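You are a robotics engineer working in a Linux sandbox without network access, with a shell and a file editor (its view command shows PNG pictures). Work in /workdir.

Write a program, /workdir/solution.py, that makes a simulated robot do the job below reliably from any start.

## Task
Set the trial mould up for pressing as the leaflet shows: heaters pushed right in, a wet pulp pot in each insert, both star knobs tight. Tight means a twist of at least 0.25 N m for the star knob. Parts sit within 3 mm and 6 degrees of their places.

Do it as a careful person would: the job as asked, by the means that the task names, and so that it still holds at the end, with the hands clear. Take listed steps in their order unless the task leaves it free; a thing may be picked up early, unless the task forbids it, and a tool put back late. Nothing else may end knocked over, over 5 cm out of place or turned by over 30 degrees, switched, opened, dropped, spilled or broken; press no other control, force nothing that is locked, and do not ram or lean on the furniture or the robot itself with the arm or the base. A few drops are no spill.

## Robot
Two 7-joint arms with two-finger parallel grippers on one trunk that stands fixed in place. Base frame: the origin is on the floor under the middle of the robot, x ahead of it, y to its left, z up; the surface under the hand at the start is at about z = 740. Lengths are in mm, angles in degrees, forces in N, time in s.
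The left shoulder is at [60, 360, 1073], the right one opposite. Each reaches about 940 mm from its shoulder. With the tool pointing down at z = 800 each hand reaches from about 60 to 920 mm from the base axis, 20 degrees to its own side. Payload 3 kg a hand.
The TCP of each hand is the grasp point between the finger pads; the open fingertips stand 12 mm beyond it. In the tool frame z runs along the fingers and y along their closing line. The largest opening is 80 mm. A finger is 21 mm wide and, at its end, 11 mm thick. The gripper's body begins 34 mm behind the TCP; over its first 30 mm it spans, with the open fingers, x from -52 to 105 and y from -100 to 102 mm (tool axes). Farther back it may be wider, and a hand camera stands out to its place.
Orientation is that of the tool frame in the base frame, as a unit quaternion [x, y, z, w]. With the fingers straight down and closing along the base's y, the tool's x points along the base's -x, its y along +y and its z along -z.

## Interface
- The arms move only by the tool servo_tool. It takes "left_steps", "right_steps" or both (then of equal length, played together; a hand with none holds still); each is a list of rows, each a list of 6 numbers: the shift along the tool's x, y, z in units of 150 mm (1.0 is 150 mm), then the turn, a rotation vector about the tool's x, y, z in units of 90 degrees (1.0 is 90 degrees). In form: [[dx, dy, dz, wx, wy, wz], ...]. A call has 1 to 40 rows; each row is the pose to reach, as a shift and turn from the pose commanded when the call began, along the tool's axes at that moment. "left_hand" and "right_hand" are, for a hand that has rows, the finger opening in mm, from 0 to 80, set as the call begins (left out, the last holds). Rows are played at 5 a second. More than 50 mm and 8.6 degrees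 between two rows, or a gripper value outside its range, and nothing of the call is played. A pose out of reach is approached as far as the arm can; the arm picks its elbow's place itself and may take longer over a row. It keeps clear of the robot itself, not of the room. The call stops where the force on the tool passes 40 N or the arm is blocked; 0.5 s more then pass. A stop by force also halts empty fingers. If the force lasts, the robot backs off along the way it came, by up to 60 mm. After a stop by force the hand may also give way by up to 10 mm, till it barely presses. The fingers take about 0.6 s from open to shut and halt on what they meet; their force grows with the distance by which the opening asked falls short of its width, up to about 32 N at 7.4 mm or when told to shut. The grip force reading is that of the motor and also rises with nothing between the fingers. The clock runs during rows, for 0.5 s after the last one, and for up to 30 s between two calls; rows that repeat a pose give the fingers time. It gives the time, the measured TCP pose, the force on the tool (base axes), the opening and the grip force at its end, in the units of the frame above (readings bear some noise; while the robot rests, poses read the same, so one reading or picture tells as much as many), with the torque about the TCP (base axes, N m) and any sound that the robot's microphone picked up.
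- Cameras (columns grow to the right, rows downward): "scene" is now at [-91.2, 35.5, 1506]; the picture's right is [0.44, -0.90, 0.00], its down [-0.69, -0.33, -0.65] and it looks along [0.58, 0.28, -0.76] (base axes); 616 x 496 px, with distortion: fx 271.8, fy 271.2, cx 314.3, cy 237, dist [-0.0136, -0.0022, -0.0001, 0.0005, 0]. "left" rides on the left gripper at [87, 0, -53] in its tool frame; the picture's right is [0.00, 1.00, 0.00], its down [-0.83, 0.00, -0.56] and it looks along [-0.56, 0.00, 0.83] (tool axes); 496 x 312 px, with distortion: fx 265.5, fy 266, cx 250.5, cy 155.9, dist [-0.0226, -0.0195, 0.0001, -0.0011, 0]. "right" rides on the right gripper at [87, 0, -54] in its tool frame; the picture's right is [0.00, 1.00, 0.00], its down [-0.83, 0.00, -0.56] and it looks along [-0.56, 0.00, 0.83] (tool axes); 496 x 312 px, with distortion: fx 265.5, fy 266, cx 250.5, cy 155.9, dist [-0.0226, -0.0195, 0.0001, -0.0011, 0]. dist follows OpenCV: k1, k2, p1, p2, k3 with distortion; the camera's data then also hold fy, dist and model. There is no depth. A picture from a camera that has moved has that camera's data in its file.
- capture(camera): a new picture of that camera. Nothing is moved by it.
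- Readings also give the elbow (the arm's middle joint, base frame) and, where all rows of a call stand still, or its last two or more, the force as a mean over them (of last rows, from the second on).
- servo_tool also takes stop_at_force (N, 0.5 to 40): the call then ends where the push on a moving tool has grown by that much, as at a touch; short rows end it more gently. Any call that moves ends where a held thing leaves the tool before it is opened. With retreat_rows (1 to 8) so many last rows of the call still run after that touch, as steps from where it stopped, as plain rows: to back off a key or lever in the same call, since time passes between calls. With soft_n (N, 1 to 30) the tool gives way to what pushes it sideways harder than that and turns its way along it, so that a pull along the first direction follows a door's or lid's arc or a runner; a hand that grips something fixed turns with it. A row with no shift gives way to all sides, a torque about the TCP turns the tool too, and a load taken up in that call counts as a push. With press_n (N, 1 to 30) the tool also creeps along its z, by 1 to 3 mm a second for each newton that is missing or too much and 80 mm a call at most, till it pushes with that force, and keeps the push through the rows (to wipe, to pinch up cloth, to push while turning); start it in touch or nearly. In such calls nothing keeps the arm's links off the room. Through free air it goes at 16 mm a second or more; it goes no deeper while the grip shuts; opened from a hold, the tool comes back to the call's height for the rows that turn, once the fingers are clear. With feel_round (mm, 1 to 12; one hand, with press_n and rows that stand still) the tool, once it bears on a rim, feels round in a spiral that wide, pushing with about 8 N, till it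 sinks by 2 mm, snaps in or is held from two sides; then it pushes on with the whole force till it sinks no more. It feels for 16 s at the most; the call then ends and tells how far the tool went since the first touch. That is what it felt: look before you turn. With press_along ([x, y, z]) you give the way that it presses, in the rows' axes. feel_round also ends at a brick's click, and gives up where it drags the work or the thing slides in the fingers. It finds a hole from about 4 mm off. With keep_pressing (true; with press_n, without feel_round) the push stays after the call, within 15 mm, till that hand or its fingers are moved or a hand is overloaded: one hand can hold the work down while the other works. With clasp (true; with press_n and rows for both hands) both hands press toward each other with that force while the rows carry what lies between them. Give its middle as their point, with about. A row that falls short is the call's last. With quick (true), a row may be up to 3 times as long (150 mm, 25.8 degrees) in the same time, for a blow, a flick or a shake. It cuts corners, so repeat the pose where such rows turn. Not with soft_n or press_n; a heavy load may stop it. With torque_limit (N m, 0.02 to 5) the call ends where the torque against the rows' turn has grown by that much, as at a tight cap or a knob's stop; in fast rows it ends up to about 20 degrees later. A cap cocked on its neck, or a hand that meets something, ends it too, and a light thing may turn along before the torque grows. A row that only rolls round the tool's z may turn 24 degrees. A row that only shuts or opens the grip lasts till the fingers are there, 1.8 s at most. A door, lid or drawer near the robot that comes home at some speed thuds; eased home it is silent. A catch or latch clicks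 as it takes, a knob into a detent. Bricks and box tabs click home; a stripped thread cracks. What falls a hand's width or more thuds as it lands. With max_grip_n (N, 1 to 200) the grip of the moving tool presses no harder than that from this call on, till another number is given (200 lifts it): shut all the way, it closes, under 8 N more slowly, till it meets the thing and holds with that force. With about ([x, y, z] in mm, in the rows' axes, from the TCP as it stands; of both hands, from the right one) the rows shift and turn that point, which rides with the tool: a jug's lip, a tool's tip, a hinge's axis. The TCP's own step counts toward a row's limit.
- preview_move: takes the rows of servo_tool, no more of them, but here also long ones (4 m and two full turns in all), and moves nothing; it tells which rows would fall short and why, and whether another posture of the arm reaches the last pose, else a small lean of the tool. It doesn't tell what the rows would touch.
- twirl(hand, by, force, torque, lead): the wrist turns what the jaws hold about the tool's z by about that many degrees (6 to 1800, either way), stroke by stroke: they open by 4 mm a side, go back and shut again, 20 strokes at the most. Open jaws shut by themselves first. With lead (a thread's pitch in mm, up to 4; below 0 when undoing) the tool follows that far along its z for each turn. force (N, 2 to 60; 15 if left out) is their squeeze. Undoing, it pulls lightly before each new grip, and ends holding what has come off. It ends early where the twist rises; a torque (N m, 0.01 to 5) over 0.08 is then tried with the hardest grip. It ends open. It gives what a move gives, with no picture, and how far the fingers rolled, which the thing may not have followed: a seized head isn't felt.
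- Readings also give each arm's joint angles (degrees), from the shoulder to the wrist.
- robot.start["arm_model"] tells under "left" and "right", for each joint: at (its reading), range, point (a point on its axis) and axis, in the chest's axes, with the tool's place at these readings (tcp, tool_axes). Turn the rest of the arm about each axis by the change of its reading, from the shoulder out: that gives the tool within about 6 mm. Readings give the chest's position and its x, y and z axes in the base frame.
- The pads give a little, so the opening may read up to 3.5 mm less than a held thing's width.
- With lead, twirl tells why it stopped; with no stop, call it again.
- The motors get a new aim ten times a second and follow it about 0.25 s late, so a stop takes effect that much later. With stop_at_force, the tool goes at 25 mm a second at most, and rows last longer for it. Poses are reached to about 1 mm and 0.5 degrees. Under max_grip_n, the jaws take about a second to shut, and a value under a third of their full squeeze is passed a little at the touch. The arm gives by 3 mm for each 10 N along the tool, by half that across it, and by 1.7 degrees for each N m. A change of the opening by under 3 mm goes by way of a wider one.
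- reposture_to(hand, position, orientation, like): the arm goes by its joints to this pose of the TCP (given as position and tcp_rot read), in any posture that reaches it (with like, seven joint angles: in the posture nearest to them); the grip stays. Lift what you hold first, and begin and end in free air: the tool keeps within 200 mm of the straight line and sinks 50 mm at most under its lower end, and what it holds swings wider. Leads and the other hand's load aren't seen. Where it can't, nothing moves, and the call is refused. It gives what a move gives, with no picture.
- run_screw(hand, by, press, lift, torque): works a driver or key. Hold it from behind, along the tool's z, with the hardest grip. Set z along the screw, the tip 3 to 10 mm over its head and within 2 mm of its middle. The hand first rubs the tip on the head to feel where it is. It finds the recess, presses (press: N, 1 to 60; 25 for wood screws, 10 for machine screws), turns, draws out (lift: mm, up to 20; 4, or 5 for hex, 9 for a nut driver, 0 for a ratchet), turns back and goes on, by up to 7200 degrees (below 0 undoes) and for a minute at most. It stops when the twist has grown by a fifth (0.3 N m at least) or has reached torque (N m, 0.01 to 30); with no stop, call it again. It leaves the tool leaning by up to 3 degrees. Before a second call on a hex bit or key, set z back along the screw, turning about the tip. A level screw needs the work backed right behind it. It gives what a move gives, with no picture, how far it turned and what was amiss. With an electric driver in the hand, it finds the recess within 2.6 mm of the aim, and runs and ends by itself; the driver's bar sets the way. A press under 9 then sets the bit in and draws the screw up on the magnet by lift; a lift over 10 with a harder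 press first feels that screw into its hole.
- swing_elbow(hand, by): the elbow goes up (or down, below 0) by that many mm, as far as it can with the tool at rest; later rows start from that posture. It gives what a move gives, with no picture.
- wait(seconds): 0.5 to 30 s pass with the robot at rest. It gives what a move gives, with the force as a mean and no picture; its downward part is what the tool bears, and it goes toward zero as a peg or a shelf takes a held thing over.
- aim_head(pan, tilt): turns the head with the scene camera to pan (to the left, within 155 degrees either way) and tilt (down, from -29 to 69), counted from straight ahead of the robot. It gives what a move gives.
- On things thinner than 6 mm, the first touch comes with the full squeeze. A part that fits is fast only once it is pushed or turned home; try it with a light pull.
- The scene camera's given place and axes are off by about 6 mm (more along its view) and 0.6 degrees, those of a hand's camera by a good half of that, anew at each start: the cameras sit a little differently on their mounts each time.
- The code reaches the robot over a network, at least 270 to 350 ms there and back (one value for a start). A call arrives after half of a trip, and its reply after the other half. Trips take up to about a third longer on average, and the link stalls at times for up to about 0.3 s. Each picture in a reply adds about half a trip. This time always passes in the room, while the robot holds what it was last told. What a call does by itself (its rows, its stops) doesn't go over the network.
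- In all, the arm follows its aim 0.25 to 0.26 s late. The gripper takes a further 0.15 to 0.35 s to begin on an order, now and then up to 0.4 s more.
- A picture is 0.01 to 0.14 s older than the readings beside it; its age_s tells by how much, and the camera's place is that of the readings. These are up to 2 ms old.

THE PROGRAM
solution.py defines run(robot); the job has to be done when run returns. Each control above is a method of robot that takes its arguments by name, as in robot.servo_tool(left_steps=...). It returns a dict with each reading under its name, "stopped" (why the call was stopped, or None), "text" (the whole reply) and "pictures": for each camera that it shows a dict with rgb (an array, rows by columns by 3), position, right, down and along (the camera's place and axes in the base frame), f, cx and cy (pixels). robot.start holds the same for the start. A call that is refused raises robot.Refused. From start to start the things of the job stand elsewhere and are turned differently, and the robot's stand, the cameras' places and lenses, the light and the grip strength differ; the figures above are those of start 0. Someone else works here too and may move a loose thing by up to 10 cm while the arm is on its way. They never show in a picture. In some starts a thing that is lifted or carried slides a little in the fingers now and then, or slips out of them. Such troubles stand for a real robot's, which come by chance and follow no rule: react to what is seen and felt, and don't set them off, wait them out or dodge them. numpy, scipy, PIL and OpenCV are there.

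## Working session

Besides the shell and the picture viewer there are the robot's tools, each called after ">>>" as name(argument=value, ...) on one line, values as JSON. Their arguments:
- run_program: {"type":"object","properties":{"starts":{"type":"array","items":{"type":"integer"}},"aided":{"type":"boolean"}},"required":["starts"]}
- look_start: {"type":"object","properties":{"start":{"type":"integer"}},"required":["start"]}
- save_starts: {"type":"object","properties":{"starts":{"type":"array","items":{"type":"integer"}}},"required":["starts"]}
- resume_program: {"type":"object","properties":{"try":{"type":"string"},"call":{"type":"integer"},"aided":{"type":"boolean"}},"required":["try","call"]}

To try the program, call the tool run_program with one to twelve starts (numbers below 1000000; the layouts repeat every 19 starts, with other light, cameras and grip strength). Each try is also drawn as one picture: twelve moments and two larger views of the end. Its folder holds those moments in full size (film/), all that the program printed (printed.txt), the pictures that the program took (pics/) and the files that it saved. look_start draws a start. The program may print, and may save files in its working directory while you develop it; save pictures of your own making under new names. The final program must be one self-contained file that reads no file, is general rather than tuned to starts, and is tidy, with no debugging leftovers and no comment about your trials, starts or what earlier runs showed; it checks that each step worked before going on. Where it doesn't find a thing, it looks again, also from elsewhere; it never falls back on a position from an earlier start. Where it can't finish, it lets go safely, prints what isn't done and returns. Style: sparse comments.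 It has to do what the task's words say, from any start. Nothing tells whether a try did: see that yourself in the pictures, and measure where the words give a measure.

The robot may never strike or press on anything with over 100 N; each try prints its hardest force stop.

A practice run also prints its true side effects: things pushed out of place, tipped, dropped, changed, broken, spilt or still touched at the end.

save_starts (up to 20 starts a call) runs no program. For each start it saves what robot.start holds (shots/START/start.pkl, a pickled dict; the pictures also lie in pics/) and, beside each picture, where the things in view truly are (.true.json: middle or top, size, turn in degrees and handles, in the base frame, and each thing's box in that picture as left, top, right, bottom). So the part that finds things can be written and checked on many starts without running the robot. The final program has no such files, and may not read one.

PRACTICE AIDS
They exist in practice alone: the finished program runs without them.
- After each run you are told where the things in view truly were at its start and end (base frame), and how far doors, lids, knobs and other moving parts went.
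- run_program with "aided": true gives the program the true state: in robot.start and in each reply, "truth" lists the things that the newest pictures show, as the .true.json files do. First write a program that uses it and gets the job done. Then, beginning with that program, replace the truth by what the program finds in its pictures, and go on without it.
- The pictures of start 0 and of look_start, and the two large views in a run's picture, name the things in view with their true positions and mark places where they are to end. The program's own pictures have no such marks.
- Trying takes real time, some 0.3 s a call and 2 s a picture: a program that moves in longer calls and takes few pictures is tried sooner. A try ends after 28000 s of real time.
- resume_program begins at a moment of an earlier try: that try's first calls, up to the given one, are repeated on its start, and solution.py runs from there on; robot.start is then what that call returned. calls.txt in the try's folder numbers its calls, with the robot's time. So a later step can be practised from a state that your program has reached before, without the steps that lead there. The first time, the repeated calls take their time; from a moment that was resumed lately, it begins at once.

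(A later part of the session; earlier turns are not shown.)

```bash
cd /workdir; wc -l src/*.py dev/*.py; cat src/a_core.py src/b_view.py
```

```text
    77 src/a_core.py
   215 src/b_view.py
    56 src/c_calib.py
   346 src/d_find.py
   194 src/e_bench.py
   162 src/f_arm.py
   369 src/g_job.py
    10 dev/build.py
    23 dev/dbg.py
    14 dev/ex1.py
    15 dev/ex10.py
    42 dev/ex11.py
    35 dev/ex12.py
    17 dev/ex13.py
    11 dev/ex14.py
    13 dev/ex15.py
    22 dev/ex16.py
    13 dev/ex17.py
    29 dev/ex2.py
    14 dev/ex3.py
    28 dev/ex4.py
    30 dev/ex5.py
    46 dev/ex6.py
    22 dev/ex7.py
    39 dev/ex8.py
    26 dev/ex9.py
    38 dev/ld.py
    12 dev/lg.py
    35 dev/lib0.py
    50 dev/lib1.py
    16 dev/mont.py
     6 dev/pr.py
     5 dev/st.py
    49 dev/vis0.py
  2079 total
"""Sets the trial mould up for pressing, in the leaflet's order: heaters, sensor,
inserts, pots, stop sleeves, punch plate, star knobs. Millimetres and degrees."""
from dataclasses import dataclass
from itertools import product

import cv2
import numpy as np
from scipy import ndimage
from scipy.optimize import least_squares
from scipy.spatial.transform import Rotation

TABLE = 740.0
EX, EY, EZ = np.eye(3)


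def vec(*values):
    return np.array(values, float)


def at_height(point, z):
    return vec(point[0], point[1], z)


def norm(v):
    return float(np.linalg.norm(v))


def wrap(angle, period=360.0):
    return (angle + period / 2) % period - period / 2


def turn(rotvec):
    return Rotation.from_rotvec(rotvec, degrees=True).as_matrix()


def rotvec(matrix):
    return Rotation.from_matrix(matrix).as_rotvec(degrees=True)


def heading(yaw):
    return vec(np.cos(np.radians(yaw)), np.sin(np.radians(yaw)), 0)


def bearing(v):
    return float(np.degrees(np.arctan2(v[1], v[0])))


def tool_axes(yaw, lean=0.0):
    """Fingers down with the camera looking toward `yaw`; a lean tips the fingers that way."""
    return turn(yaw * EZ) @ turn(-lean * EY) @ np.diag([-1.0, 1.0, -1.0])


def circle(centre, radius, n, u=EX, v=EY):
    """Points on a circle, and their tangents."""
    a = np.arange(n)[:, None] * 2 * np.pi / n
    return centre + radius * (np.cos(a) * u + np.sin(a) * v), np.cos(a) * v - np.sin(a) * u


def segment(a, b, n):
    a, b = vec(*a), vec(*b)
    return a + (np.arange(n)[:, None] + 0.5) / n * (b - a), np.tile((b - a) / norm(b - a), (n, 1))


def join(curves):
    return np.vstack([c[0] for c in curves]), np.vstack([c[1] for c in curves])


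def corners(low, high):
    return np.array([(x, y, z) for x in (low[0], high[0]) for y in (low[1], high[1])
                     for z in (low[2], high[2])], float)


def drum(foot, radius, height):
    ring = circle(foot, radius, 16)[0]
    return np.vstack([ring, ring + height * EZ])


# ---------------------------------------------------------------- pictures

def edge_field(tone, blur):
    """Edge strength (0 to 1) and doubled gradient angle, as complex numbers."""
    down, across = np.gradient(cv2.GaussianBlur(tone, (0, 0), blur), axis=(0, 1))
    field = ((down + 1j * across) ** 2).sum(-1)
    return (field / (np.abs(field) + 0.03 ** 2)).astype(np.complex64)


class View:
    """A hand camera's picture, placed by the tool's pose and the camera's mount."""

    def __init__(self, picture, tcp, axes, opening, mount):
        self.rgb = cv2.GaussianBlur(picture["rgb"].astype(np.float32), (0, 0), 0.5)
        self.height, self.width = self.rgb.shape[:2]
        self.focal = vec(picture["f"], picture.get("fy", picture["f"]))
        self.middle = vec(picture["cx"], picture["cy"])
        self.dist = picture.get("dist", [0.0] * 5)
        self.tcp, self.tool, self.opening = tcp, axes, opening
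        self.place(mount)

    def place(self, mount):
        self.eye = self.tcp + self.tool @ mount[0]
        self.axes = self.tool @ mount[1]
        self.clear = np.ones((self.height, self.width), np.uint8)
        for side in (-1, 1):
            for inner, outer, back, front in ((0, 16, -14, 13), (4, 29, -36, -8)):
                box = corners((-11.5, side * (self.opening / 2 + inner - 1), back),
                              (11.5, side * (self.opening / 2 + outer), front))
                self.paint(self.clear, self.tcp + box @ self.tool.T)

    def set_tint(self, tint):
        """Lightness, and redness and blueness against green, all relative to the table."""
        red, green, blue = np.moveaxis(np.log(self.rgb + 6) - tint.astype(np.float32), -1, 0)
        self.tone = np.dstack([green, red - green, blue - green])
        self.fields = [np.dstack([f.real, f.imag]) for f in (edge_field(self.tone, blur) for blur in (0.7, 1.4))]

    def support(self, points, tangents):
        """How well the picture's edges run along a model's (1 at best), and the share in sight."""
        pixels = self.project(points)
        du, dv = (self.project(points + 0.2 * tangents) - pixels).T
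        doubled = 2 * np.arctan2(du, dv)
        field = self.fields[norm(points[0] - self.eye) < 190]
        agreement = -(self.sample(field, pixels) * np.c_[np.cos(doubled), np.sin(doubled)]).sum(1)
        facing = tangents.any(1)
        seen = self.sees(points) & facing
        return agreement[seen].sum() / max(seen.sum(), 1), seen.sum() / max(facing.sum(), 1)

    def paint(self, mask, solid, value=0):
        hull = cv2.convexHull(np.clip(self.project(solid), -2000, 2000).astype(np.int32))
        cv2.fillConvexPoly(mask, hull, value)

    def project(self, points):
        q = (points - self.eye) @ self.axes
        depth = np.maximum(q[..., 2], 1.0)
        x, y = q[..., 0] / depth, q[..., 1] / depth
        k1, k2, p1, p2, k3 = self.dist
        r2 = np.minimum(x * x + y * y, 1.6)
        gain = 1 + r2 * (k1 + r2 * (k2 + r2 * k3))
        u = x * gain + 2 * p1 * x * y + p2 * (r2 + 2 * x * x)
        v = y * gain + p1 * (r2 + 2 * y * y) + 2 * p2 * x * y
        return np.stack([u, v], -1) * self.focal + self.middle

    def ray(self, pixel):
        matrix = np.array([[self.focal[0], 0, self.middle[0]], [0, self.focal[1], self.middle[1]], [0, 0, 1]])
        x, y = cv2.undistortPoints(vec(*pixel).reshape(1, 1, 2), matrix, vec(*self.dist)).ravel()
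        return self.axes @ vec(x, y, 1)

    def on_level(self, pixel, z):
        ray = self.ray(pixel)
        return self.eye + ray * (z - self.eye[2]) / min(ray[2], -1e-3)

    def sample(self, image, pixels, smooth=cv2.INTER_LINEAR):
        flat = pixels.ndim == 2
        grid = np.clip(pixels[None] if flat else pixels, -9, 2000).astype(np.float32)
        out = cv2.remap(image, grid[..., 0], grid[..., 1], smooth, borderMode=cv2.BORDER_REPLICATE)
        return out[0] if flat else out

    def sees(self, points, mask=None):
        pixels = self.project(points)
        inside = (pixels > 2).all(-1) & (pixels < (self.width - 3, self.height - 3)).all(-1)
        return inside & (self.sample(self.clear if mask is None else mask, pixels, cv2.INTER_NEAREST) > 0)

    def colour(self, points):
        return self.sample(self.rgb, self.project(points))

    def edges(self, points, tangents, reach):
        """The picture's edges within `reach` pixels of model edges: places, normals, validity."""
        pixels = self.project(points)
        along = self.project(points + 0.2 * tangents) - pixels
        along /= np.linalg.norm(along, axis=1, keepdims=True) + 1e-9
        normal = np.c_[-along[:, 1], along[:, 0]]
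        offsets = np.arange(-reach - 1, reach + 1.01, 0.25)
        line = pixels[:, None] + offsets[:, None] * normal[:, None]
        profile = sum(self.sample(self.rgb, line + k * along[:, None], cv2.INTER_CUBIC) for k in (-0.7, 0, 0.7)) / 3
        slope = np.linalg.norm(profile[:, 4:] - profile[:, :-4], axis=2)
        offsets = offsets[2:-2]
        peaks = (slope[:, 1:-1] >= slope[:, :-2]) & (slope[:, 1:-1] > slope[:, 2:])
        score = slope[:, 1:-1] * peaks * np.exp(-0.5 * (offsets[1:-1] / reach) ** 2)
        rows, best = np.arange(len(points)), score.argmax(1) + 1
        before, peak, after = slope[rows, best - 1], slope[rows, best], slope[rows, best + 1]
        shift = offsets[best] + 0.125 * (before - after) / np.minimum(before - 2 * peak + after, -1e-6)
        return pixels + shift[:, None] * normal, normal, score.max(1) > 5


def fit_edges(views, model, guess, spread, reaches=(4, 2, 1.5), masks=None):
    """Moves a model's edges onto the pictures' edges.

    model(view, parameters) gives points and tangents (zero where hidden); spread is the guess's uncertainty.
    Returns the parameters, the share of the visible edges that fit, and their number."""
    guess = vec(*guess)
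    best, share, count = guess, 0.0, 0
    for reach in reaches:
        matches, visible = [], 0
        for i, view in enumerate(views):
            points, tangents = model(view, best)
            found, normal, valid = view.edges(points, tangents, reach)
            seen = view.sees(points, masks and masks[i]) & tangents.any(1)
            visible += seen.sum()
            matches.append((view, valid & seen, found[valid & seen], normal[valid & seen]))
        if sum(len(m[2]) for m in matches) < 6:
            return best, 0.0, 0

        def misfit(p):
            return np.concatenate([((view.project(model(view, p)[0][used]) - found) * normal).sum(1)
                                   for view, used, found, normal in matches])

        def cost(p):
            error, scale = misfit(p), 0.3 * reach
            robust = np.sign(error) * scale * np.sqrt(np.log1p((error / scale) ** 2))
            return np.r_[robust, (p - guess) / spread]

        best = guess + least_squares(lambda d: cost(guess + d), best - guess, max_nfev=15).x
        count = int((np.abs(misfit(best)) < 1.0).sum())
        share = count / visible
    return best, share, count


def table_tint(views):
    points = Grid(vec(560, 250, TABLE), (180, 420), 8).points
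    tones = np.log(np.vstack([view.colour(points)[view.sees(points)] for view in views]) + 6)
    return np.median(tones - tones[:, 1:2], axis=0) + np.median(tones[:, 1])


COLOURS = {
    "table": lambda light, red, blue: (abs(red + blue) < 0.10) & (abs(red - blue) < 0.08),
    "brass": lambda light, red, blue: (red - blue > 0.33) & (blue < -0.14) | (light > 0.55) & (blue < -0.06) & (red > -0.05),
    "pulp": lambda light, red, blue: (abs(red - 0.17) < 0.07) & (abs(blue) < 0.045) & (light > -0.4),
    "blue": lambda light, red, blue: (blue > 0.2) & (blue - red > 0.3),
    "green": lambda light, red, blue: (red < -0.17) & (blue < -0.12),
    "red": lambda light, red, blue: (red > 0.33) & (blue > -0.1),
    "pale": lambda light, red, blue: (abs(red - 0.13) < 0.09) & (abs(blue - 0.08) < 0.1) & (red + blue > 0.11) & (light > -0.35),
    "steel": lambda light, red, blue: (abs(red - 0.11) < 0.09) & (blue > 0.03) & (blue < 0.2) & (red - blue < 0.07),
    "black": lambda light, red, blue: (light < -0.2) & (red + blue > 0.07) & (abs(red - blue) < 0.25),
}


def coloured(tone, colour):
    return COLOURS[colour](*np.moveaxis(tone, -1, 0))


class Grid:
    """Level raster, with x along its rows and y along its columns."""

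    def __init__(self, centre, half, step):
        self.step = step
        x, y = (c + np.arange(-h, h + 1e-6, step) for c, h in zip(centre, np.broadcast_to(half, 2)))
        self.points = np.stack(np.broadcast_arrays(x[:, None], y[None], centre[2]), -1).astype(float)

    def total(self, field, offsets, weights=None):
        """At each cell, the weighted sum of a field over a pattern of offsets."""
        cells = np.rint(offsets[:, :2] / self.step).astype(int)
        rim = np.abs(cells).max()
        padded = np.pad(field, rim)
        rows, columns = field.shape
        out = np.zeros_like(field)
        for k, (i, j) in enumerate(cells + rim):
            part = padded[i:i + rows, j:j + columns]
            out += part if weights is None else part * weights[k]
        return out

    def peaks(self, score, least, apart):
        size = 2 * int(apart / self.step) + 1
        cells = np.argwhere((score >= least) & (score == ndimage.maximum_filter(score, size)))
        return sorted(map(tuple, cells), key=lambda cell: -score[cell])


class Level:
    """A picture laid out on a level plane, where patterns of edges and colours are sought."""

    def __init__(self, view, grid):
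        self.grid = grid
        self.seen = view.sees(grid.points).astype(np.float32)
        self.tone = view.sample(view.tone, view.project(grid.points))
        self.edge = self.seen * edge_field(self.tone, 0.9)

    def blank(self, view, solid):
        """Leaves out what a known solid covers."""
        mask = np.ones_like(view.clear)
        view.paint(mask, solid)
        outside = view.sees(self.grid.points, mask)
        self.seen *= outside
        self.edge *= outside

    def edge_score(self, points, tangents):
        """How well edges run along the pattern (1 at best), and the share of it in sight."""
        weights = (-(tangents[:, 0] - 1j * tangents[:, 1]) ** 2).astype(np.complex64)
        seen = self.grid.total(self.seen, points)
        return self.grid.total(self.edge, points, weights).real / np.maximum(seen, 1), seen / len(points)

    def colour_score(self, points, colour):
        hits = self.grid.total(coloured(self.tone, colour) * self.seen, points)
        return hits / np.maximum(self.grid.total(self.seen, points), 1)
```

```bash
cd /workdir; cat src/d_find.py
```

```text
# ---------------------------------------------------------------- parts

@dataclass(frozen=True)
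class Kind:
    name: str
    count: int
    radius: float         # half of what the fingers hold
    height: float
    grip: float           # TCP above the part's place
    opening: float
    rims: tuple = ()      # radii of the round edges on its top
    colours: tuple = ()   # (radius, colour) on its top


HEATER = Kind("heater", 3, 9, 9, 0, 36)
SENSOR = Kind("sensor", 1, 7.5, 38, 28, 36, (6.8,), ((3.5, "green"),))
INSERT = Kind("insert", 3, 26, 40, 30, 72, (20, 25.6), ((23, "brass"), (16, "brass")))
POT = Kind("pot", 3, 24, 32, 31, 66, (18.4, 24), ((21.2, "pulp"),))
SLEEVE = Kind("sleeve", 2, 12.5, 36, 30, 45, (8.1, 12), ((10, "blue"),))
PLATE = Kind("punch plate", 1, 24, 0, -6.5, 68)
KNOB = Kind("star knob", 2, 19, 17, 14, 56, (4.4, 8.6), ((6.5, "brass"), (13, "black")))
ROUND = SENSOR, INSERT, POT, SLEEVE, KNOB

CRADLE_AXIS, LYING_AXIS = 764.0, 749.0
HEAD_BACK, HEATER_TIP = 13.0, 83.0


@dataclass(eq=False)
class Part:
    """`place` is a round part's foot, a heater's head, or the middle of the plate's top face."""
    kind: Kind
    place: np.ndarray
    score: float = 1.0
    yaw: float = 0.0
    pitch: float = 0.0
    roll: float = 0.0

    @property
    def axes(self):
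        return turn(self.yaw * EZ) @ turn(self.pitch * EY) @ turn(self.roll * EX)

    @property
    def tipped(self):
        return abs(self.roll) > 25

    def solid(self, margin=0.0):
        """Points whose hull holds the part."""
        if self.kind is HEATER:
            box = corners((-HEAD_BACK - margin, -9 - margin, -9), (HEATER_TIP + margin, 9 + margin, 9 + margin))
        elif self.kind is PLATE:
            box = np.vstack([corners((-126 - margin, -24 - margin, -10 - margin), (126 + margin, 24 + margin, margin)),
                             corners((-77 - margin, -12 - margin, -39), (77 + margin, 12 + margin, -39))])
        else:
            box = drum(np.zeros(3), self.kind.radius + margin, self.kind.height + margin)
        return self.place + box @ self.axes.T

    def top(self):
        """Points all over the part's upper side."""
        if self.kind is HEATER:
            points = np.vstack([Grid(vec(0, 0, 9), (12, 8), 4).points.reshape(-1, 3),
                                Grid(vec(48, 0, 6), (35, 5), 5).points.reshape(-1, 3)])
        elif self.kind is PLATE:
            face = Grid(np.zeros(3), (126, 24), 6).points.reshape(-1, 3)
            points = np.vstack([face, face - 10 * EZ] + [circle(vec(x, 0, -39), 12, 8)[0] for x in (-64, 0, 64)])
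        else:
            points = np.vstack([circle(self.kind.height * EZ, r, int(1.5 * r) + 4)[0]
                                for r in np.arange(self.kind.radius, 0, -7)])
        return self.place + points @ self.axes.T


def distinct(parts, apart):
    kept = []
    for part in sorted(parts, key=lambda p: -p.score):
        if all(norm((part.place - other.place)[:2]) > apart for other in kept):
            kept.append(part)
    return kept


def field_of_view(view, z, step, reach=330):
    """A raster over what a picture shows of a level, out to `reach` from under the camera."""
    coarse = Grid(at_height(view.eye, z), reach, 10).points
    shown = coarse[view.sees(coarse) & (np.linalg.norm((coarse - view.eye)[..., :2], axis=-1) < reach)]
    low, high = shown.min(0), shown.max(0)
    return Grid((low + high) / 2, (high - low)[:2] / 2 + 20, step)


def rim_edges(kind, foot):
    return join([circle(foot + kind.height * EZ, r, 16 + int(r)) for r in kind.rims])


def find_round(view, kind, foot=TABLE, around=None, span=20, least=0.68):
    """Upright parts of a kind with their foot at a given height."""
    top, step = foot + kind.height, 1.0 if kind.radius < 20 else 1.5
    grid = field_of_view(view, top, step) if around is None else Grid(at_height(around, top), span + 30, step)
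    level = Level(view, grid)
    colour = np.mean([level.colour_score(circle(0, r, 16)[0], c) for r, c in kind.colours], axis=0)
    if colour.max() < 0.6:
        return []
    edge, seen = level.edge_score(*rim_edges(kind, np.zeros(3)))
    score = edge * np.minimum(colour / 0.8, 1) * (colour > 0.6) * (seen > 0.6) * np.sqrt(seen)
    parts = [Part(kind, at_height(grid.points[cell], foot), float(score[cell]))
             for cell in grid.peaks(score, least, 8)]
    return [p for p in distinct(parts, max(1.6 * kind.radius, 24)) if around is None or norm((p.place - around)[:2]) < span]


def refine_round(views, part):
    place, share, _ = fit_edges(views, lambda view, p: rim_edges(part.kind, at_height(p, part.place[2])),
                                part.place[:2], 3.0, (3, 1.5))
    return Part(part.kind, at_height(place, part.place[2]), share)


def find_held(view, part):
    """A round part in the fingers, where it may have slid from its expected place."""
    shifts = [view.tool @ vec(x, 0, z) for x in np.arange(-6, 6.1, 0.75) for z in np.arange(-4, 14.1, 0.75)]
    start = max(shifts, key=lambda shift: view.support(*rim_edges(part.kind, part.place + shift))[0] - 0.008 * norm(shift))
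    place, share, _ = fit_edges([view], lambda _, p: rim_edges(part.kind, p), part.place + start, 1.0, (2.5, 1.5))
    return Part(part.kind, place, share)


def heater_frame(view, head, yaw):
    """Along a heater, across it as the camera sees it, and toward the camera."""
    axis = heading(yaw)
    side = np.cross(axis, view.eye - head)
    side /= norm(side)
    return axis, side, np.cross(side, axis)


def heater_edges(view, head, yaw, shaft=False):
    axis, side, front = heater_frame(view, head, yaw)
    lines = [(-3, 12, 8.8, 6)] + [(20, 78, 5, 12)] * shaft
    edges = [segment(head + a * axis + sign * r * side, head + b * axis + sign * r * side, n)
             for a, b, r, n in lines for sign in (-1, 1)]
    angles = np.radians(np.linspace(-60, 60, 9))[:, None]
    for along in (-8.2, -4.6):
        edges.append((head + along * axis + 9 * (np.cos(angles) * front + np.sin(angles) * side),
                      np.cos(angles) * side - np.sin(angles) * front))
    return join(edges)


def rate_heater(view, head, yaw, shaft=True):
    score, seen = view.support(*heater_edges(view, head, yaw, shaft))
    axis, _, front = heater_frame(view, head, yaw)
    tone = view.sample(view.tone, view.project(head + 9 * front + vec(-6.4, 0, 4, 8)[:, None] * axis))
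    white = coloured(tone[1:], "pale") & (tone[1:, 0] > tone[0, 0] + 0.15)
    return float(score * seen * white.mean())


def shaft_sharpness(view, head, yaw):
    """Largest where the stripes of the shiny shaft run along `yaw`."""
    axis, side, _ = heater_frame(view, head, yaw)
    strip = head + np.arange(18, 80, 2.0)[:, None, None] * axis + np.arange(-9, 9.1, 0.5)[:, None] * side
    seen = view.sees(strip).all(1)
    if seen.sum() < 12:
        return 0.0
    return float((np.diff(view.sample(view.tone, view.project(strip))[seen, :, 0].mean(0)) ** 2).sum())


def red_bands(view, z):
    """Pixels in the middle of what may be the red bands of heaters at the height z."""
    _, _, stats, centres = cv2.connectedComponentsWithStats(coloured(view.tone, "red") * view.clear)
    for area, pixel in zip(stats[1:, cv2.CC_STAT_AREA], centres[1:]):
        distance = norm(view.on_level(pixel, z + 6) - view.eye)
        if distance < 480 and 12 < area * (distance / view.focal[0]) ** 2 < 170:
            yield pixel


def head_at(view, band, z, yaw):
    axis, _, front = heater_frame(view, view.on_level(band, z + 6), yaw)
    return view.on_level(band, z + 7 * front[2]) - 7 * front + 6.4 * axis


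def refine_head(view, head, yaw):
    p, _, _ = fit_edges([view], lambda _, q: heater_edges(view, at_height(q, head[2]), yaw), head[:2], 2.0, (3, 1.5))
    return at_height(p, head[2])


def find_heaters(view, z=CRADLE_AXIS):
    found = []
    for band in red_bands(view, z):
        score, yaw = max((rate_heater(view, head_at(view, band, z, a), a), a) for a in range(-180, 180, 5))
        if score < 0.25:
            continue
        head = refine_head(view, head_at(view, band, z, yaw), yaw)
        sharp, yaw = max((shaft_sharpness(view, head, a), a) for a in yaw + np.arange(-14, 14.1, 0.4))
        head = refine_head(view, head_at(view, band, z, yaw), yaw)
        score = rate_heater(view, head, yaw)
        if sharp > 0 and score > 0.45:
            found.append(Part(HEATER, head, score, float(yaw)))
    return distinct(found, 15)


def plate_face():
    outline = [segment((-122, y, 0), (122, y, 0), 24) for y in (-23.8, 23.8)]
    outline += [segment((x, -21, 0), (x, 21, 0), 8) for x in (-125.7, 125.7)]
    marks = [circle(vec(x, 0, 0), r, 12) for x, r in ((-110, 8.3), (-64, 4.5), (0, 4.5), (64, 4.5), (110, 8.3))]
    return join(outline), join(marks)


def plate_edges(view, p):
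    axes = Part(PLATE, p[:3], 0, *p[3:]).axes
    eye = (view.eye - p[:3]) @ axes
    facing = eye / norm(eye)
    outline, (marks, tangents) = plate_face()
    edges = [(outline[0], outline[1] * ((eye[2] > 0) | ((outline[0] * eye)[:, 1:2] > 23.7 ** 2))),
             (marks, tangents * (facing[2] > 0.3))]
    for side in (-1, 1):
        lower, tangents = segment((-122, 23.8 * side, -10), (122, 23.8 * side, -10), 16)
        edges.append((lower, tangents * (facing[1] * side > 0.35)))
    points, tangents = join(edges)
    return p[:3] + points @ axes.T, tangents @ axes.T


def match_pattern(level, pattern, inside, colour, yaws):
    """The best place and yaw on a level for a pattern of edges around a coloured area."""
    best = 0.0, None, None
    area = (coloured(level.tone, colour) * level.seen).sum() * level.grid.step ** 2
    for yaw in yaws if area > 1500 else ():
        back = turn(yaw * EZ).T
        edge, seen = level.edge_score(pattern[0] @ back, pattern[1] @ back)
        score = edge * np.sqrt(seen) * (seen > 0.55) * level.colour_score(inside @ back, colour)
        cell = np.unravel_index(score.argmax(), score.shape)
        if score[cell] > best[0]:
            best = float(score[cell]), level.grid.points[cell], float(yaw)
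    return best


def refine_plate(views, part):
    spread = vec(4, 4, 1, 3, 0.5, 2) if part.tipped else vec(4, 4, 4, 3, 2, 2)
    p, share, count = fit_edges(views, plate_edges, (*part.place, part.yaw, part.pitch, part.roll), spread, (4, 2.5, 1.5))
    return Part(PLATE, p[:3], share * min(1, count / 60), *p[3:])


def find_plate(views, keep_out):
    """The punch plate, lying on its punches or tipped onto a long edge; None if it isn't seen."""
    outline, marks = plate_face()
    face = np.array([(x, y, 0) for x in range(-100, 101, 40) for y in (-15, 15)], float)
    rim = join([segment((-122, y, 0), (122, y, 0), 24) for y in (-4.6, 4.6)]
               + [segment((x, -3, 0), (x, 3, 0), 3) for x in (-126, 126)])
    for tipped in (False, True):
        pattern, inside = (rim, face[::2] * EX) if tipped else (join([outline, marks]), face)
        guesses = []
        for view in views:
            level = Level(view, field_of_view(view, 786.0 if tipped else 782.0, 2.5))
            for solid in keep_out:
                level.blank(view, solid)
            score, place, yaw = match_pattern(level, pattern, inside, "steel", np.arange(-90, 90, 2.5))
            if score > 0.25 and tipped:
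                guesses += [Part(PLATE, place - 14 * heading(a + 90) - 20 * EZ, score, a, 0, 67) for a in (yaw, yaw + 180)]
            elif score > 0.25:
                guesses.append(Part(PLATE, place, score, yaw))
        plates = [refine_plate(views, guess) for guess in sorted(guesses, key=lambda g: -g.score)[:6]]
        DBG.log("plates", [(p.place.round(), round(p.score, 2), np.round([p.yaw, p.pitch, p.roll])) for p in plates])  #DBG
        best = max(plates, key=lambda plate: plate.score, default=None)
        if best and best.score > 0.6:
            return best
    return None


def misplacement(view, part):
    """How far from its place a picture shows a part; infinite if it isn't seen near there."""
    if part.kind is HEATER:
        places = [head_at(view, band, part.place[2], part.yaw) for band in red_bands(view, part.place[2])]
        places = [refine_head(view, place, part.yaw) for place in places if norm(place - part.place) < 60]
    elif part.kind is PLATE:
        plate = refine_plate([view], part)
        places = [plate.place] * (plate.score > 0.6 and norm(rotvec(plate.axes @ part.axes.T)) < 4)
    else:
        places = [refine_round([view], found).place
                  for found in find_round(view, part.kind, part.place[2], part.place, least=0.5)]
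    DBG.log("misplaced", part.kind.name, [place - part.place for place in places])  #DBG
    return min((norm(place - part.place) for place in places), default=np.inf)


# ---------------------------------------------------------------- the mould's base

BASE_TOP = 792.0
POCKETS, POSTS, SENSOR_HOLE = (-64.0, 0.0, 64.0), (-110.0, 110.0), (-38.0, -32.0)


def base_face(pockets):
    edges = [segment((x, -125, -0.7), (x, 125, -0.7), 24) for x in (-49.8, 49.8)]
    edges += [segment((-46, y, -0.7), (46, y, -0.7), 12) for y in (-129.6, 129.6)]
    edges += [circle(vec(x, y, 0), 4.7, 16) for x in (-37, 37) for y in (-116, 116)]
    return join(edges + [circle(vec(0, y, 0), 27.1, 24) for y in pockets])


class Base:
    """The mould's base: x runs along the heater bores, y along the row of pockets."""

    def __init__(self, centre, yaw):
        self.centre, self.yaw = at_height(centre, 0), yaw
        self.fitted = []

    def point(self, x, y, z):
        return self.centre + turn(self.yaw * EZ) @ vec(x, y, z)

    def local(self, point):
        return (point - self.centre) @ turn(self.yaw * EZ)

    def parts(self):
        return [Part(kind, self.point(*seat), yaw=self.yaw + 90 * (kind is PLATE)) for kind, seat in self.fitted]

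    def solids(self, margin=0.0):
        """What stands on the base."""
        posts = [drum(self.point(0, y, BASE_TOP), 8 + margin, 55 + margin) for y in POSTS]
        return posts + [part.solid(margin) for part in self.parts() if part.kind is not HEATER]

    def block(self, margin=0.0):
        box = corners((-54 - margin, -132 - margin, TABLE), (54 + margin, 132 + margin, BASE_TOP + margin))
        return np.array([self.point(*corner) for corner in box])

    def top(self):
        face = Grid(vec(0, 0, BASE_TOP), (52, 130), 6.5).points.reshape(-1, 3) @ turn(self.yaw * EZ).T + self.centre
        posts = [circle(self.point(0, y, z), r, 8)[0] for y in POSTS for z, r in ((815, 8), (834, 8), (847, 4))]
        return np.vstack([face, *posts, *(part.top() for part in self.parts())])

    def refit(self, views, reaches=(4, 2, 1.5)):
        """Corrects the pose from pictures; False where they don't show the base here."""
        face = base_face([y for y in POCKETS if not any(kind is INSERT and seat[1] == y for kind, seat in self.fitted)])
        masks = [view.clear.copy() for view in views]
        for view, mask in zip(views, masks):
            for solid in self.solids(2.5):
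                view.paint(mask, solid)

        def model(view, p):
            back = turn(p[2] * EZ).T
            return face[0] @ back + vec(p[0], p[1], BASE_TOP + p[3]), face[1] @ back

        p, share, count = fit_edges(views, model, (*self.centre[:2], self.yaw, 0), vec(5, 5, 2, 0.5), reaches, masks)
        DBG.log("base fit", p, round(share, 2), count)  #DBG
        if share < 0.6 or count < 35:
            return False
        shift, twist = vec(p[0], p[1], 0) - self.centre, p[2] - self.yaw
        weight = 1.0 if norm(shift) > 2.5 or abs(twist) > 1 else min(count / 280, 1.0)
        self.centre, self.yaw = self.centre + weight * shift, self.yaw + weight * twist
        return True


def find_base(views, pockets=POCKETS):
    """Candidates for the base's pose, the best first."""
    inside = np.array([(x, y, 0) for x in (-44, 44) for y in range(-100, 101, 25)], float)
    found = [match_pattern(Level(view, field_of_view(view, BASE_TOP, 2.5)), base_face(pockets), inside, "steel",
                           range(-45, 46, 3)) for view in views]
    return [(place, yaw) for score, place, yaw in sorted(found, key=lambda f: -f[0]) if score > 0.25]
```

```bash
cd /workdir; cat src/e_bench.py src/f_arm.py
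```

```text
# ---------------------------------------------------------------- the bench

CLUTTER_HEIGHT = 30.0


def hand_boxes(opening, load=None):
    """The hand and what it holds, as boxes (low corner, high corner) in the tool's frame."""
    boxes = [((-33, -102, -300), (33, 102, -34)), ((-52, -80, -300), (62, 80, -38)),
             ((62, -62, -300), (85, 62, -38)), ((85, -42, -300), (108, 42, -38)), ((-62, -75, -300), (62, 75, -100))]
    for side in (-1, 1):
        for outer, front in ((14.5, 12), (21, -4), (27, -13)):
            low, high = sorted((side * opening / 2, side * (opening / 2 + outer)))
            boxes.append(((-10.5, low, -40), (10.5, high, front)))
    if load is HEATER:
        boxes.append(((-HEATER_TIP, -9, -9), (HEAD_BACK, 9, 10)))
    elif load is PLATE:
        boxes += [((-126, -24, -7), (126, 24, 10)), ((-82, -19, 0), (82, 19, 38))]
    elif load:
        boxes.append(((-load.radius, -load.radius, -20), (load.radius, load.radius, load.grip)))
    return np.array(boxes, float)


def clearance(cloud, position, yaw, lean, boxes):
    near = cloud[np.linalg.norm(cloud[:, :2] - position[:2], axis=1) < 220]
    local = ((near - position) @ tool_axes(yaw, lean))[:, None]
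    gaps = np.maximum(np.maximum(boxes[:, 0] - local, local - boxes[:, 1]), 0)
    return float(np.sqrt((gaps ** 2).sum(-1).min(initial=1e4)))


def passing_height(cloud, position, yaw, lean, boxes):
    """The lowest TCP height at which the hand passes well over everything."""
    near = cloud[np.linalg.norm(cloud[:, :2] - position[:2], axis=1) < 260]
    local = (near - at_height(position, 0)) @ turn(yaw * EZ)
    height = TABLE + 70
    for box in boxes:
        outline = corners(*box) @ tool_axes(0, lean).T
        low, high = outline.min(0), outline.max(0)
        under = ((local[:, :2] > low[:2] - 16) & (local[:, :2] < high[:2] + 16)).all(1)
        height = max(height, local[under, 2].max(initial=TABLE) - low[2] + 12)
    return height


class Bench:
    """What is known of the table: the base, loose parts, the leaflet, clutter and free room."""

    def __init__(self):
        self.grid = Grid(vec(640, 200, TABLE), (440, 760), 4)
        self.base, self.parts, self.leaflet = None, [], None
        self.free = np.zeros(self.grid.points.shape[:2], bool)
        self.clutter = self.wall = np.empty((0, 3))

    def loose(self, kind):
        return [part for part in self.parts if part.kind is kind]

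    def left_to_fit(self, kind):
        return kind.count - sum(fitted is kind for fitted, _ in self.base.fitted)

    def beside_base(self, view):
        mask = view.clear.copy()
        for solid in [self.base.block(), *self.base.solids(1)]:
            view.paint(mask, solid)
        return mask

    def detect(self, view, kind):
        """Loose parts of a kind in one picture."""
        if not self.left_to_fit(kind):
            return []
        found = find_heaters(view) if kind is HEATER else find_round(view, kind)
        mask = self.beside_base(view)
        return [part for part in found if view.sees((part.place + kind.height * EZ)[None], mask)[0]
                and not self.in_bore(part) and self.before_leaflet(part.place)]

    def in_bore(self, part):
        return any(part.kind is other.kind is HEATER and norm(part.place - other.place) < 20 for other in self.base.parts())

    def before_leaflet(self, point):
        if self.leaflet is None:
            return True
        depth, side, _ = (point - self.leaflet[0]) @ turn(self.leaflet[1] * EZ)
        return depth < 0 or abs(side) > 210

    def locate_base(self, views):
        fitted = self.base.fitted if self.base else []
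        if self.base and self.base.refit(views, (5, 3, 1.5)):
            return True
        for place, yaw in find_base(views, () if any(kind is INSERT for kind, _ in fitted) else POCKETS):
            base = Base(place, yaw)
            base.fitted = fitted
            if base.refit(views, (5, 3, 1.5)):
                self.base = base
                return True
        return False

    def rebuild(self, views):
        """Takes everything in afresh from pictures of the whole table."""
        points = self.grid.points
        seen = np.array([view.sees(points) for view in views])
        tones = np.array([view.sample(view.tone, view.project(points)) for view in views])
        self.free = (seen & coloured(tones, "table")).any(0)
        self.find_leaflet((seen & coloured(tones, "pale")).any(0) & ~self.free)
        self.parts = []
        for kind in (HEATER, *ROUND):
            found = [part for view in views for part in self.detect(view, kind)]
            self.parts += distinct(found, max(1.6 * kind.radius, 24))[:self.left_to_fit(kind)]
        if self.left_to_fit(PLATE):
            plate = find_plate(views, [self.base.block(3)])
            self.parts += [plate] * bool(plate)
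        busy = np.zeros_like(self.free)
        for view in views:
            mask = view.clear.copy()
            for solid in [self.base.block(5), *self.base.solids(5), *(p.solid(5) for p in self.parts + self.base.parts())]:
                view.paint(mask, solid)
            busy |= view.sees(points, mask)
        labels, _ = ndimage.label(ndimage.binary_opening(self.free, iterations=2))
        largest = labels == np.bincount(labels[labels > 0]).argmax()
        table = np.zeros(largest.shape, np.uint8)
        cv2.fillConvexPoly(table, cv2.convexHull(cv2.findNonZero(largest.astype(np.uint8))), 1)
        self.free &= table > 0
        busy = ndimage.binary_opening(busy & ~self.free & ndimage.binary_erosion(table, iterations=3))
        self.clutter = points[busy] + CLUTTER_HEIGHT * EZ

    def find_leaflet(self, white):
        """The leaflet stands like a tent: a long white foot with free table before and beside it."""
        sheet = Grid(vec(35, 0, 0), (25, 200), 25).points.reshape(-1, 3)
        front = segment((-8, -210, 0), (-8, 210, 0), 16)[0]
        sides = np.array([(x, y, 0) for x in (10, 30) for y in (-220, 220)], float)
        best = 1.3
        for yaw in range(-44, 45, 2):
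            back = turn(yaw * EZ).T
            score = sum(weight * self.grid.total(field.astype(np.float32), offsets @ back) / len(offsets)
                        for weight, field, offsets in ((1, white, sheet), (1, self.free, front), (0.3, self.free, sides)))
            cell = np.unravel_index(score.argmax(), score.shape)
            if score[cell] > best:
                best, self.leaflet = score[cell], (self.grid.points[cell], yaw)
        DBG.log("leaflet", self.leaflet, best)  #DBG
        if self.leaflet:
            face = [(z / 2.75 - 3, y, z) for z in range(0, 271, 10) for y in range(-216, 217, 12)]
            rear = [(193 - x, y, z) for x, y, z in face[::2]]
            self.wall = self.leaflet[0] + np.array(face + rear) @ turn(self.leaflet[1] * EZ).T

    def update(self, view):
        """Takes in the loose parts of one picture; returns those that it shows."""
        shown = []
        mask = self.beside_base(view)
        for kind in (HEATER, *ROUND):
            found = self.detect(view, kind)
            others = [p for p in self.loose(kind) if all(norm((p.place - f.place)[:2]) > 22 for f in found)]
            others.sort(key=lambda part: view.sees(part.top(), mask).mean())
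            self.parts = [p for p in self.parts if p.kind is not kind] + (found + others)[:self.left_to_fit(kind)]
            shown += found
        return shown

    def cloud(self, without=None, clutter=True):
        """Points on top of everything that the hand could meet."""
        return np.vstack([self.base.top(), self.wall, self.clutter[:len(self.clutter) * clutter],
                          *(part.top() for part in self.parts if part is not without)])

    def route(self, start, end, boxes):
        """Poses (x, y, z, yaw, lean) from above `start` to above `end`, low but over everything."""
        cloud, options = self.cloud(), []
        for gap in (None, 40, 110, 170) if self.leaflet else (None,):
            stops = [start, end]
            if gap:
                back = heading(self.leaflet[1])
                stops[1:1] = [np.r_[pose[:3] - back * max(0, (pose[:3] - self.leaflet[0]) @ back + gap), pose[3:]]
                              for pose in stops]
            stops = np.array(stops)
            steps = np.diff(stops, axis=0)
            marks = np.r_[0, np.cumsum(np.maximum(np.linalg.norm(steps[:, :2], axis=1),
                                                  3 * np.abs(steps[:, 3:]).max(1)) + 1e-3)]
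            way = np.linspace(0, marks[-1], int(marks[-1] / 18) + 2)
            poses = np.column_stack([np.interp(way, marks, column) for column in stops.T])
            need = np.array([passing_height(cloud, pose[:3], *pose[3:], boxes) for pose in poses])
            need[[0, -1]] = np.maximum(need[[0, -1]], stops[[0, -1], 2])
            z = (need - 0.9 * np.abs(way[:, None] - way)).max(1)
            poses[:, 2] = np.minimum(np.maximum.accumulate(z), np.maximum.accumulate(z[::-1])[::-1])
            options.append((poses[:, 2].max() + 0.1 * marks[-1], len(options), poses))
            if poses[:, 2].max() < max(start[2], end[2], 905) + 1:
                break
        return min(options)[2]

    def free_spots(self, kind, near):
        """Places on open table away from the base and its heater lanes, the nearest first."""
        points = self.grid.points[::3, ::3]
        room = ndimage.distance_transform_edt(self.free)[::3, ::3] * self.grid.step
        x, y, _ = np.moveaxis(np.abs(self.base.local(points) + 55 * EX), -1, 0)
        spots = points[(room > kind.radius + 26) & ((x > 175) | (y > 195))]
        for part in self.parts:
            if norm(part.place - near) > 1:
                gaps = np.linalg.norm(spots[:, None, :2] - part.top()[:, :2], axis=2).min(1)
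                spots = spots[gaps > kind.radius + 36]
        return spots[np.argsort(np.linalg.norm(spots - near, axis=1))]


# ---------------------------------------------------------------- arms

class Setback(Exception):
    """A step went wrong in a way that a fresh look and another try may mend."""


class Arm:
    """One arm, with the pose last commanded: position, yaw (not wrapped) and lean."""

    def __init__(self, robot, name):
        self.robot, self.name = robot, name
        self.side = 1 if name == "left" else -1
        self.shoulder = vec(60, 360 * self.side, 1073)
        self.reply = robot.start
        self.mount, self.tint = NOMINAL_MOUNT, np.zeros(3)
        self.load, self.hold = None, np.zeros(3)
        self.adopt_reading()

    def reading(self, key):
        return self.reply[f"{self.name}_{key}"]

    @property
    def measured(self):
        return vec(*self.reading("position")), Rotation.from_quat(self.reading("tcp_rot")).as_matrix()

    @property
    def pose(self):
        return self.position, self.yaw, self.lean

    @property
    def width(self):
        return self.reading("gripper_width")

    def adopt_reading(self):
        self.position, self.axes = self.measured
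        roll = bearing(self.position - self.shoulder) - self.reading("joint angles")[6]
        self.yaw = roll + wrap(bearing(self.axes[:, 1]) - 90 - roll)
        self.lean = float(np.degrees(np.arcsin(self.axes[:, 2] @ heading(self.yaw))))
        self.anchored = False

    def spare_reach(self, point, yaw=0.0, lean=0.0):
        fingers = tool_axes(yaw, lean)[:, 2]
        flange = point - 210 * fingers - self.shoulder
        outward = flange - (flange @ fingers) * fingers
        return 700 - norm(flange - 88 * outward / norm(outward))

    def middle_yaw(self, point):
        """The yaw in the middle of the wrist's roll."""
        return bearing(point - self.shoulder) - 45 * self.side

    def rows(self, poses):
        return [[*(self.axes.T @ (position - self.position) / 150), *(rotvec(self.axes.T @ tool_axes(yaw, lean)) / 90)]
                for position, yaw, lean in poses]

    def aim(self, pose):
        self.position, self.yaw, self.lean = pose
        self.axes = tool_axes(self.yaw, self.lean)

    def took(self, reply, pose):
        self.reply = reply
        self.aim(pose)
        DBG.move(self)  #DBG

    def play(self, poses, opening=None, **options):
        """Plays poses as rows and returns why they were stopped, or None."""
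        if opening is not None and abs(opening - self.width) > 2:
            options[f"{self.name}_hand"] = float(opening)
        while poses:
            # A row's turn counts from the call's first pose, so a call stays under half a turn.
            count = next((i for i, pose in enumerate(poses) if i == 40 or abs(pose[1] - self.yaw) > 170), len(poses))
            batch, poses = poses[:count], poses[count:]
            reply = self.robot.servo_tool(**{f"{self.name}_steps": self.rows(batch)}, **options)
            self.took(reply, batch[-1])
            options.pop(f"{self.name}_hand", None)
            if reply["stopped"] or "press_n" in options:
                self.adopt_reading()
                self.check_load()
                return reply["stopped"]
        self.check_load()
        if "out of reach" in self.reply["text"] and norm(self.measured[0] - self.position) > 14:
            self.adopt_reading()
            return "fell short"
        return None

    def check_load(self):
        if self.load and self.width < 2 * self.load.radius - 9:
            kind, self.load = self.load, None
            raise Setback(f"the {kind.name} slipped from the fingers")

    def move(self, poses, opening=None, **options):
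        stopped = self.play(poses, opening, **options)
        if stopped:
            raise Setback(f"the {self.name} arm stopped: {stopped}")

    def touch(self, position, force, step=4.0):
        """Goes toward a position; True if the hand met something on the way."""
        start, way = self.pose, position - self.position
        stopped = self.play(self.line(position, step=step, eased=False), stop_at_force=force)
        if stopped and "as was asked" in stopped:
            self.aim((start[0] + way * ((self.position - start[0]) @ way) / (way @ way), *start[1:]))
        return bool(stopped)

    def grip(self, kind):
        self.play([self.pose] * 4, 0, max_grip_n=8 if kind is POT else 200)
        if not -7 < self.width - 2 * kind.radius < 3:
            self.play([self.pose] * 2, kind.opening)
            raise Setback(f"the fingers missed the {kind.name}")
        self.load = kind

    def release(self):
        opening, self.load = min(self.load.opening, 66), None
        self.play([self.pose] * 3, opening)

    def rise(self, z):
        self.move(self.line(at_height(self.position, max(z, self.position[2])), step=30))

    def line(self, position=None, yaw=None, lean=None, step=45.0, swing=8.0, eased=True):
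        """Poses along a straight line from the present one."""
        start = np.r_[self.position, self.yaw, self.lean]
        end = np.r_[self.position if position is None else position,
                    self.yaw if yaw is None else yaw, self.lean if lean is None else lean]
        span = max(norm((end - start)[:3]) / step, norm((end - start)[3:]) / swing)
        count = max(1, int(np.ceil(span * (1.5 if eased else 1))))
        share = np.arange(1, count + 1) / count
        if eased:
            share = share * share * (3 - 2 * share)
        return [(pose[:3], pose[3], pose[4]) for pose in start + share[:, None] * (end - start)]

    def anchor(self):
        """In free air: makes the commanded pose exactly known again."""
        if self.anchored:
            return
        pose = self.pose
        try:
            reply = self.robot.reposture_to(
                hand=self.name, position=self.position.tolist(), like=list(self.reading("joint angles")),
                orientation=Rotation.from_matrix(tool_axes(self.yaw, self.lean)).as_quat().tolist())
        except self.robot.Refused:
            return
        self.took(reply, pose)
        self.anchored = True
        if reply["stopped"]:
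            self.adopt_reading()

    def best_position(self):
        """Both the reading and the aim tell where the tool is."""
        error = self.measured[0] - self.position
        return self.position + error * (0.7 if self.anchored and norm(error) < 4 else 1.0)

    def look(self):
        picture = self.robot.capture(camera=self.name)
        DBG.picture(self, picture)  #DBG
        axes = turn((0.7 if self.anchored else 1.0) * rotvec(self.measured[1] @ self.axes.T)) @ self.axes
        view = View(picture["pictures"][self.name], self.best_position(), axes, self.width, self.mount)
        view.set_tint(self.tint)
        return view


def camera_pose(eye, yaw, lean):
    return eye - tool_axes(yaw, lean) @ NOMINAL_MOUNT[0], yaw, lean
```

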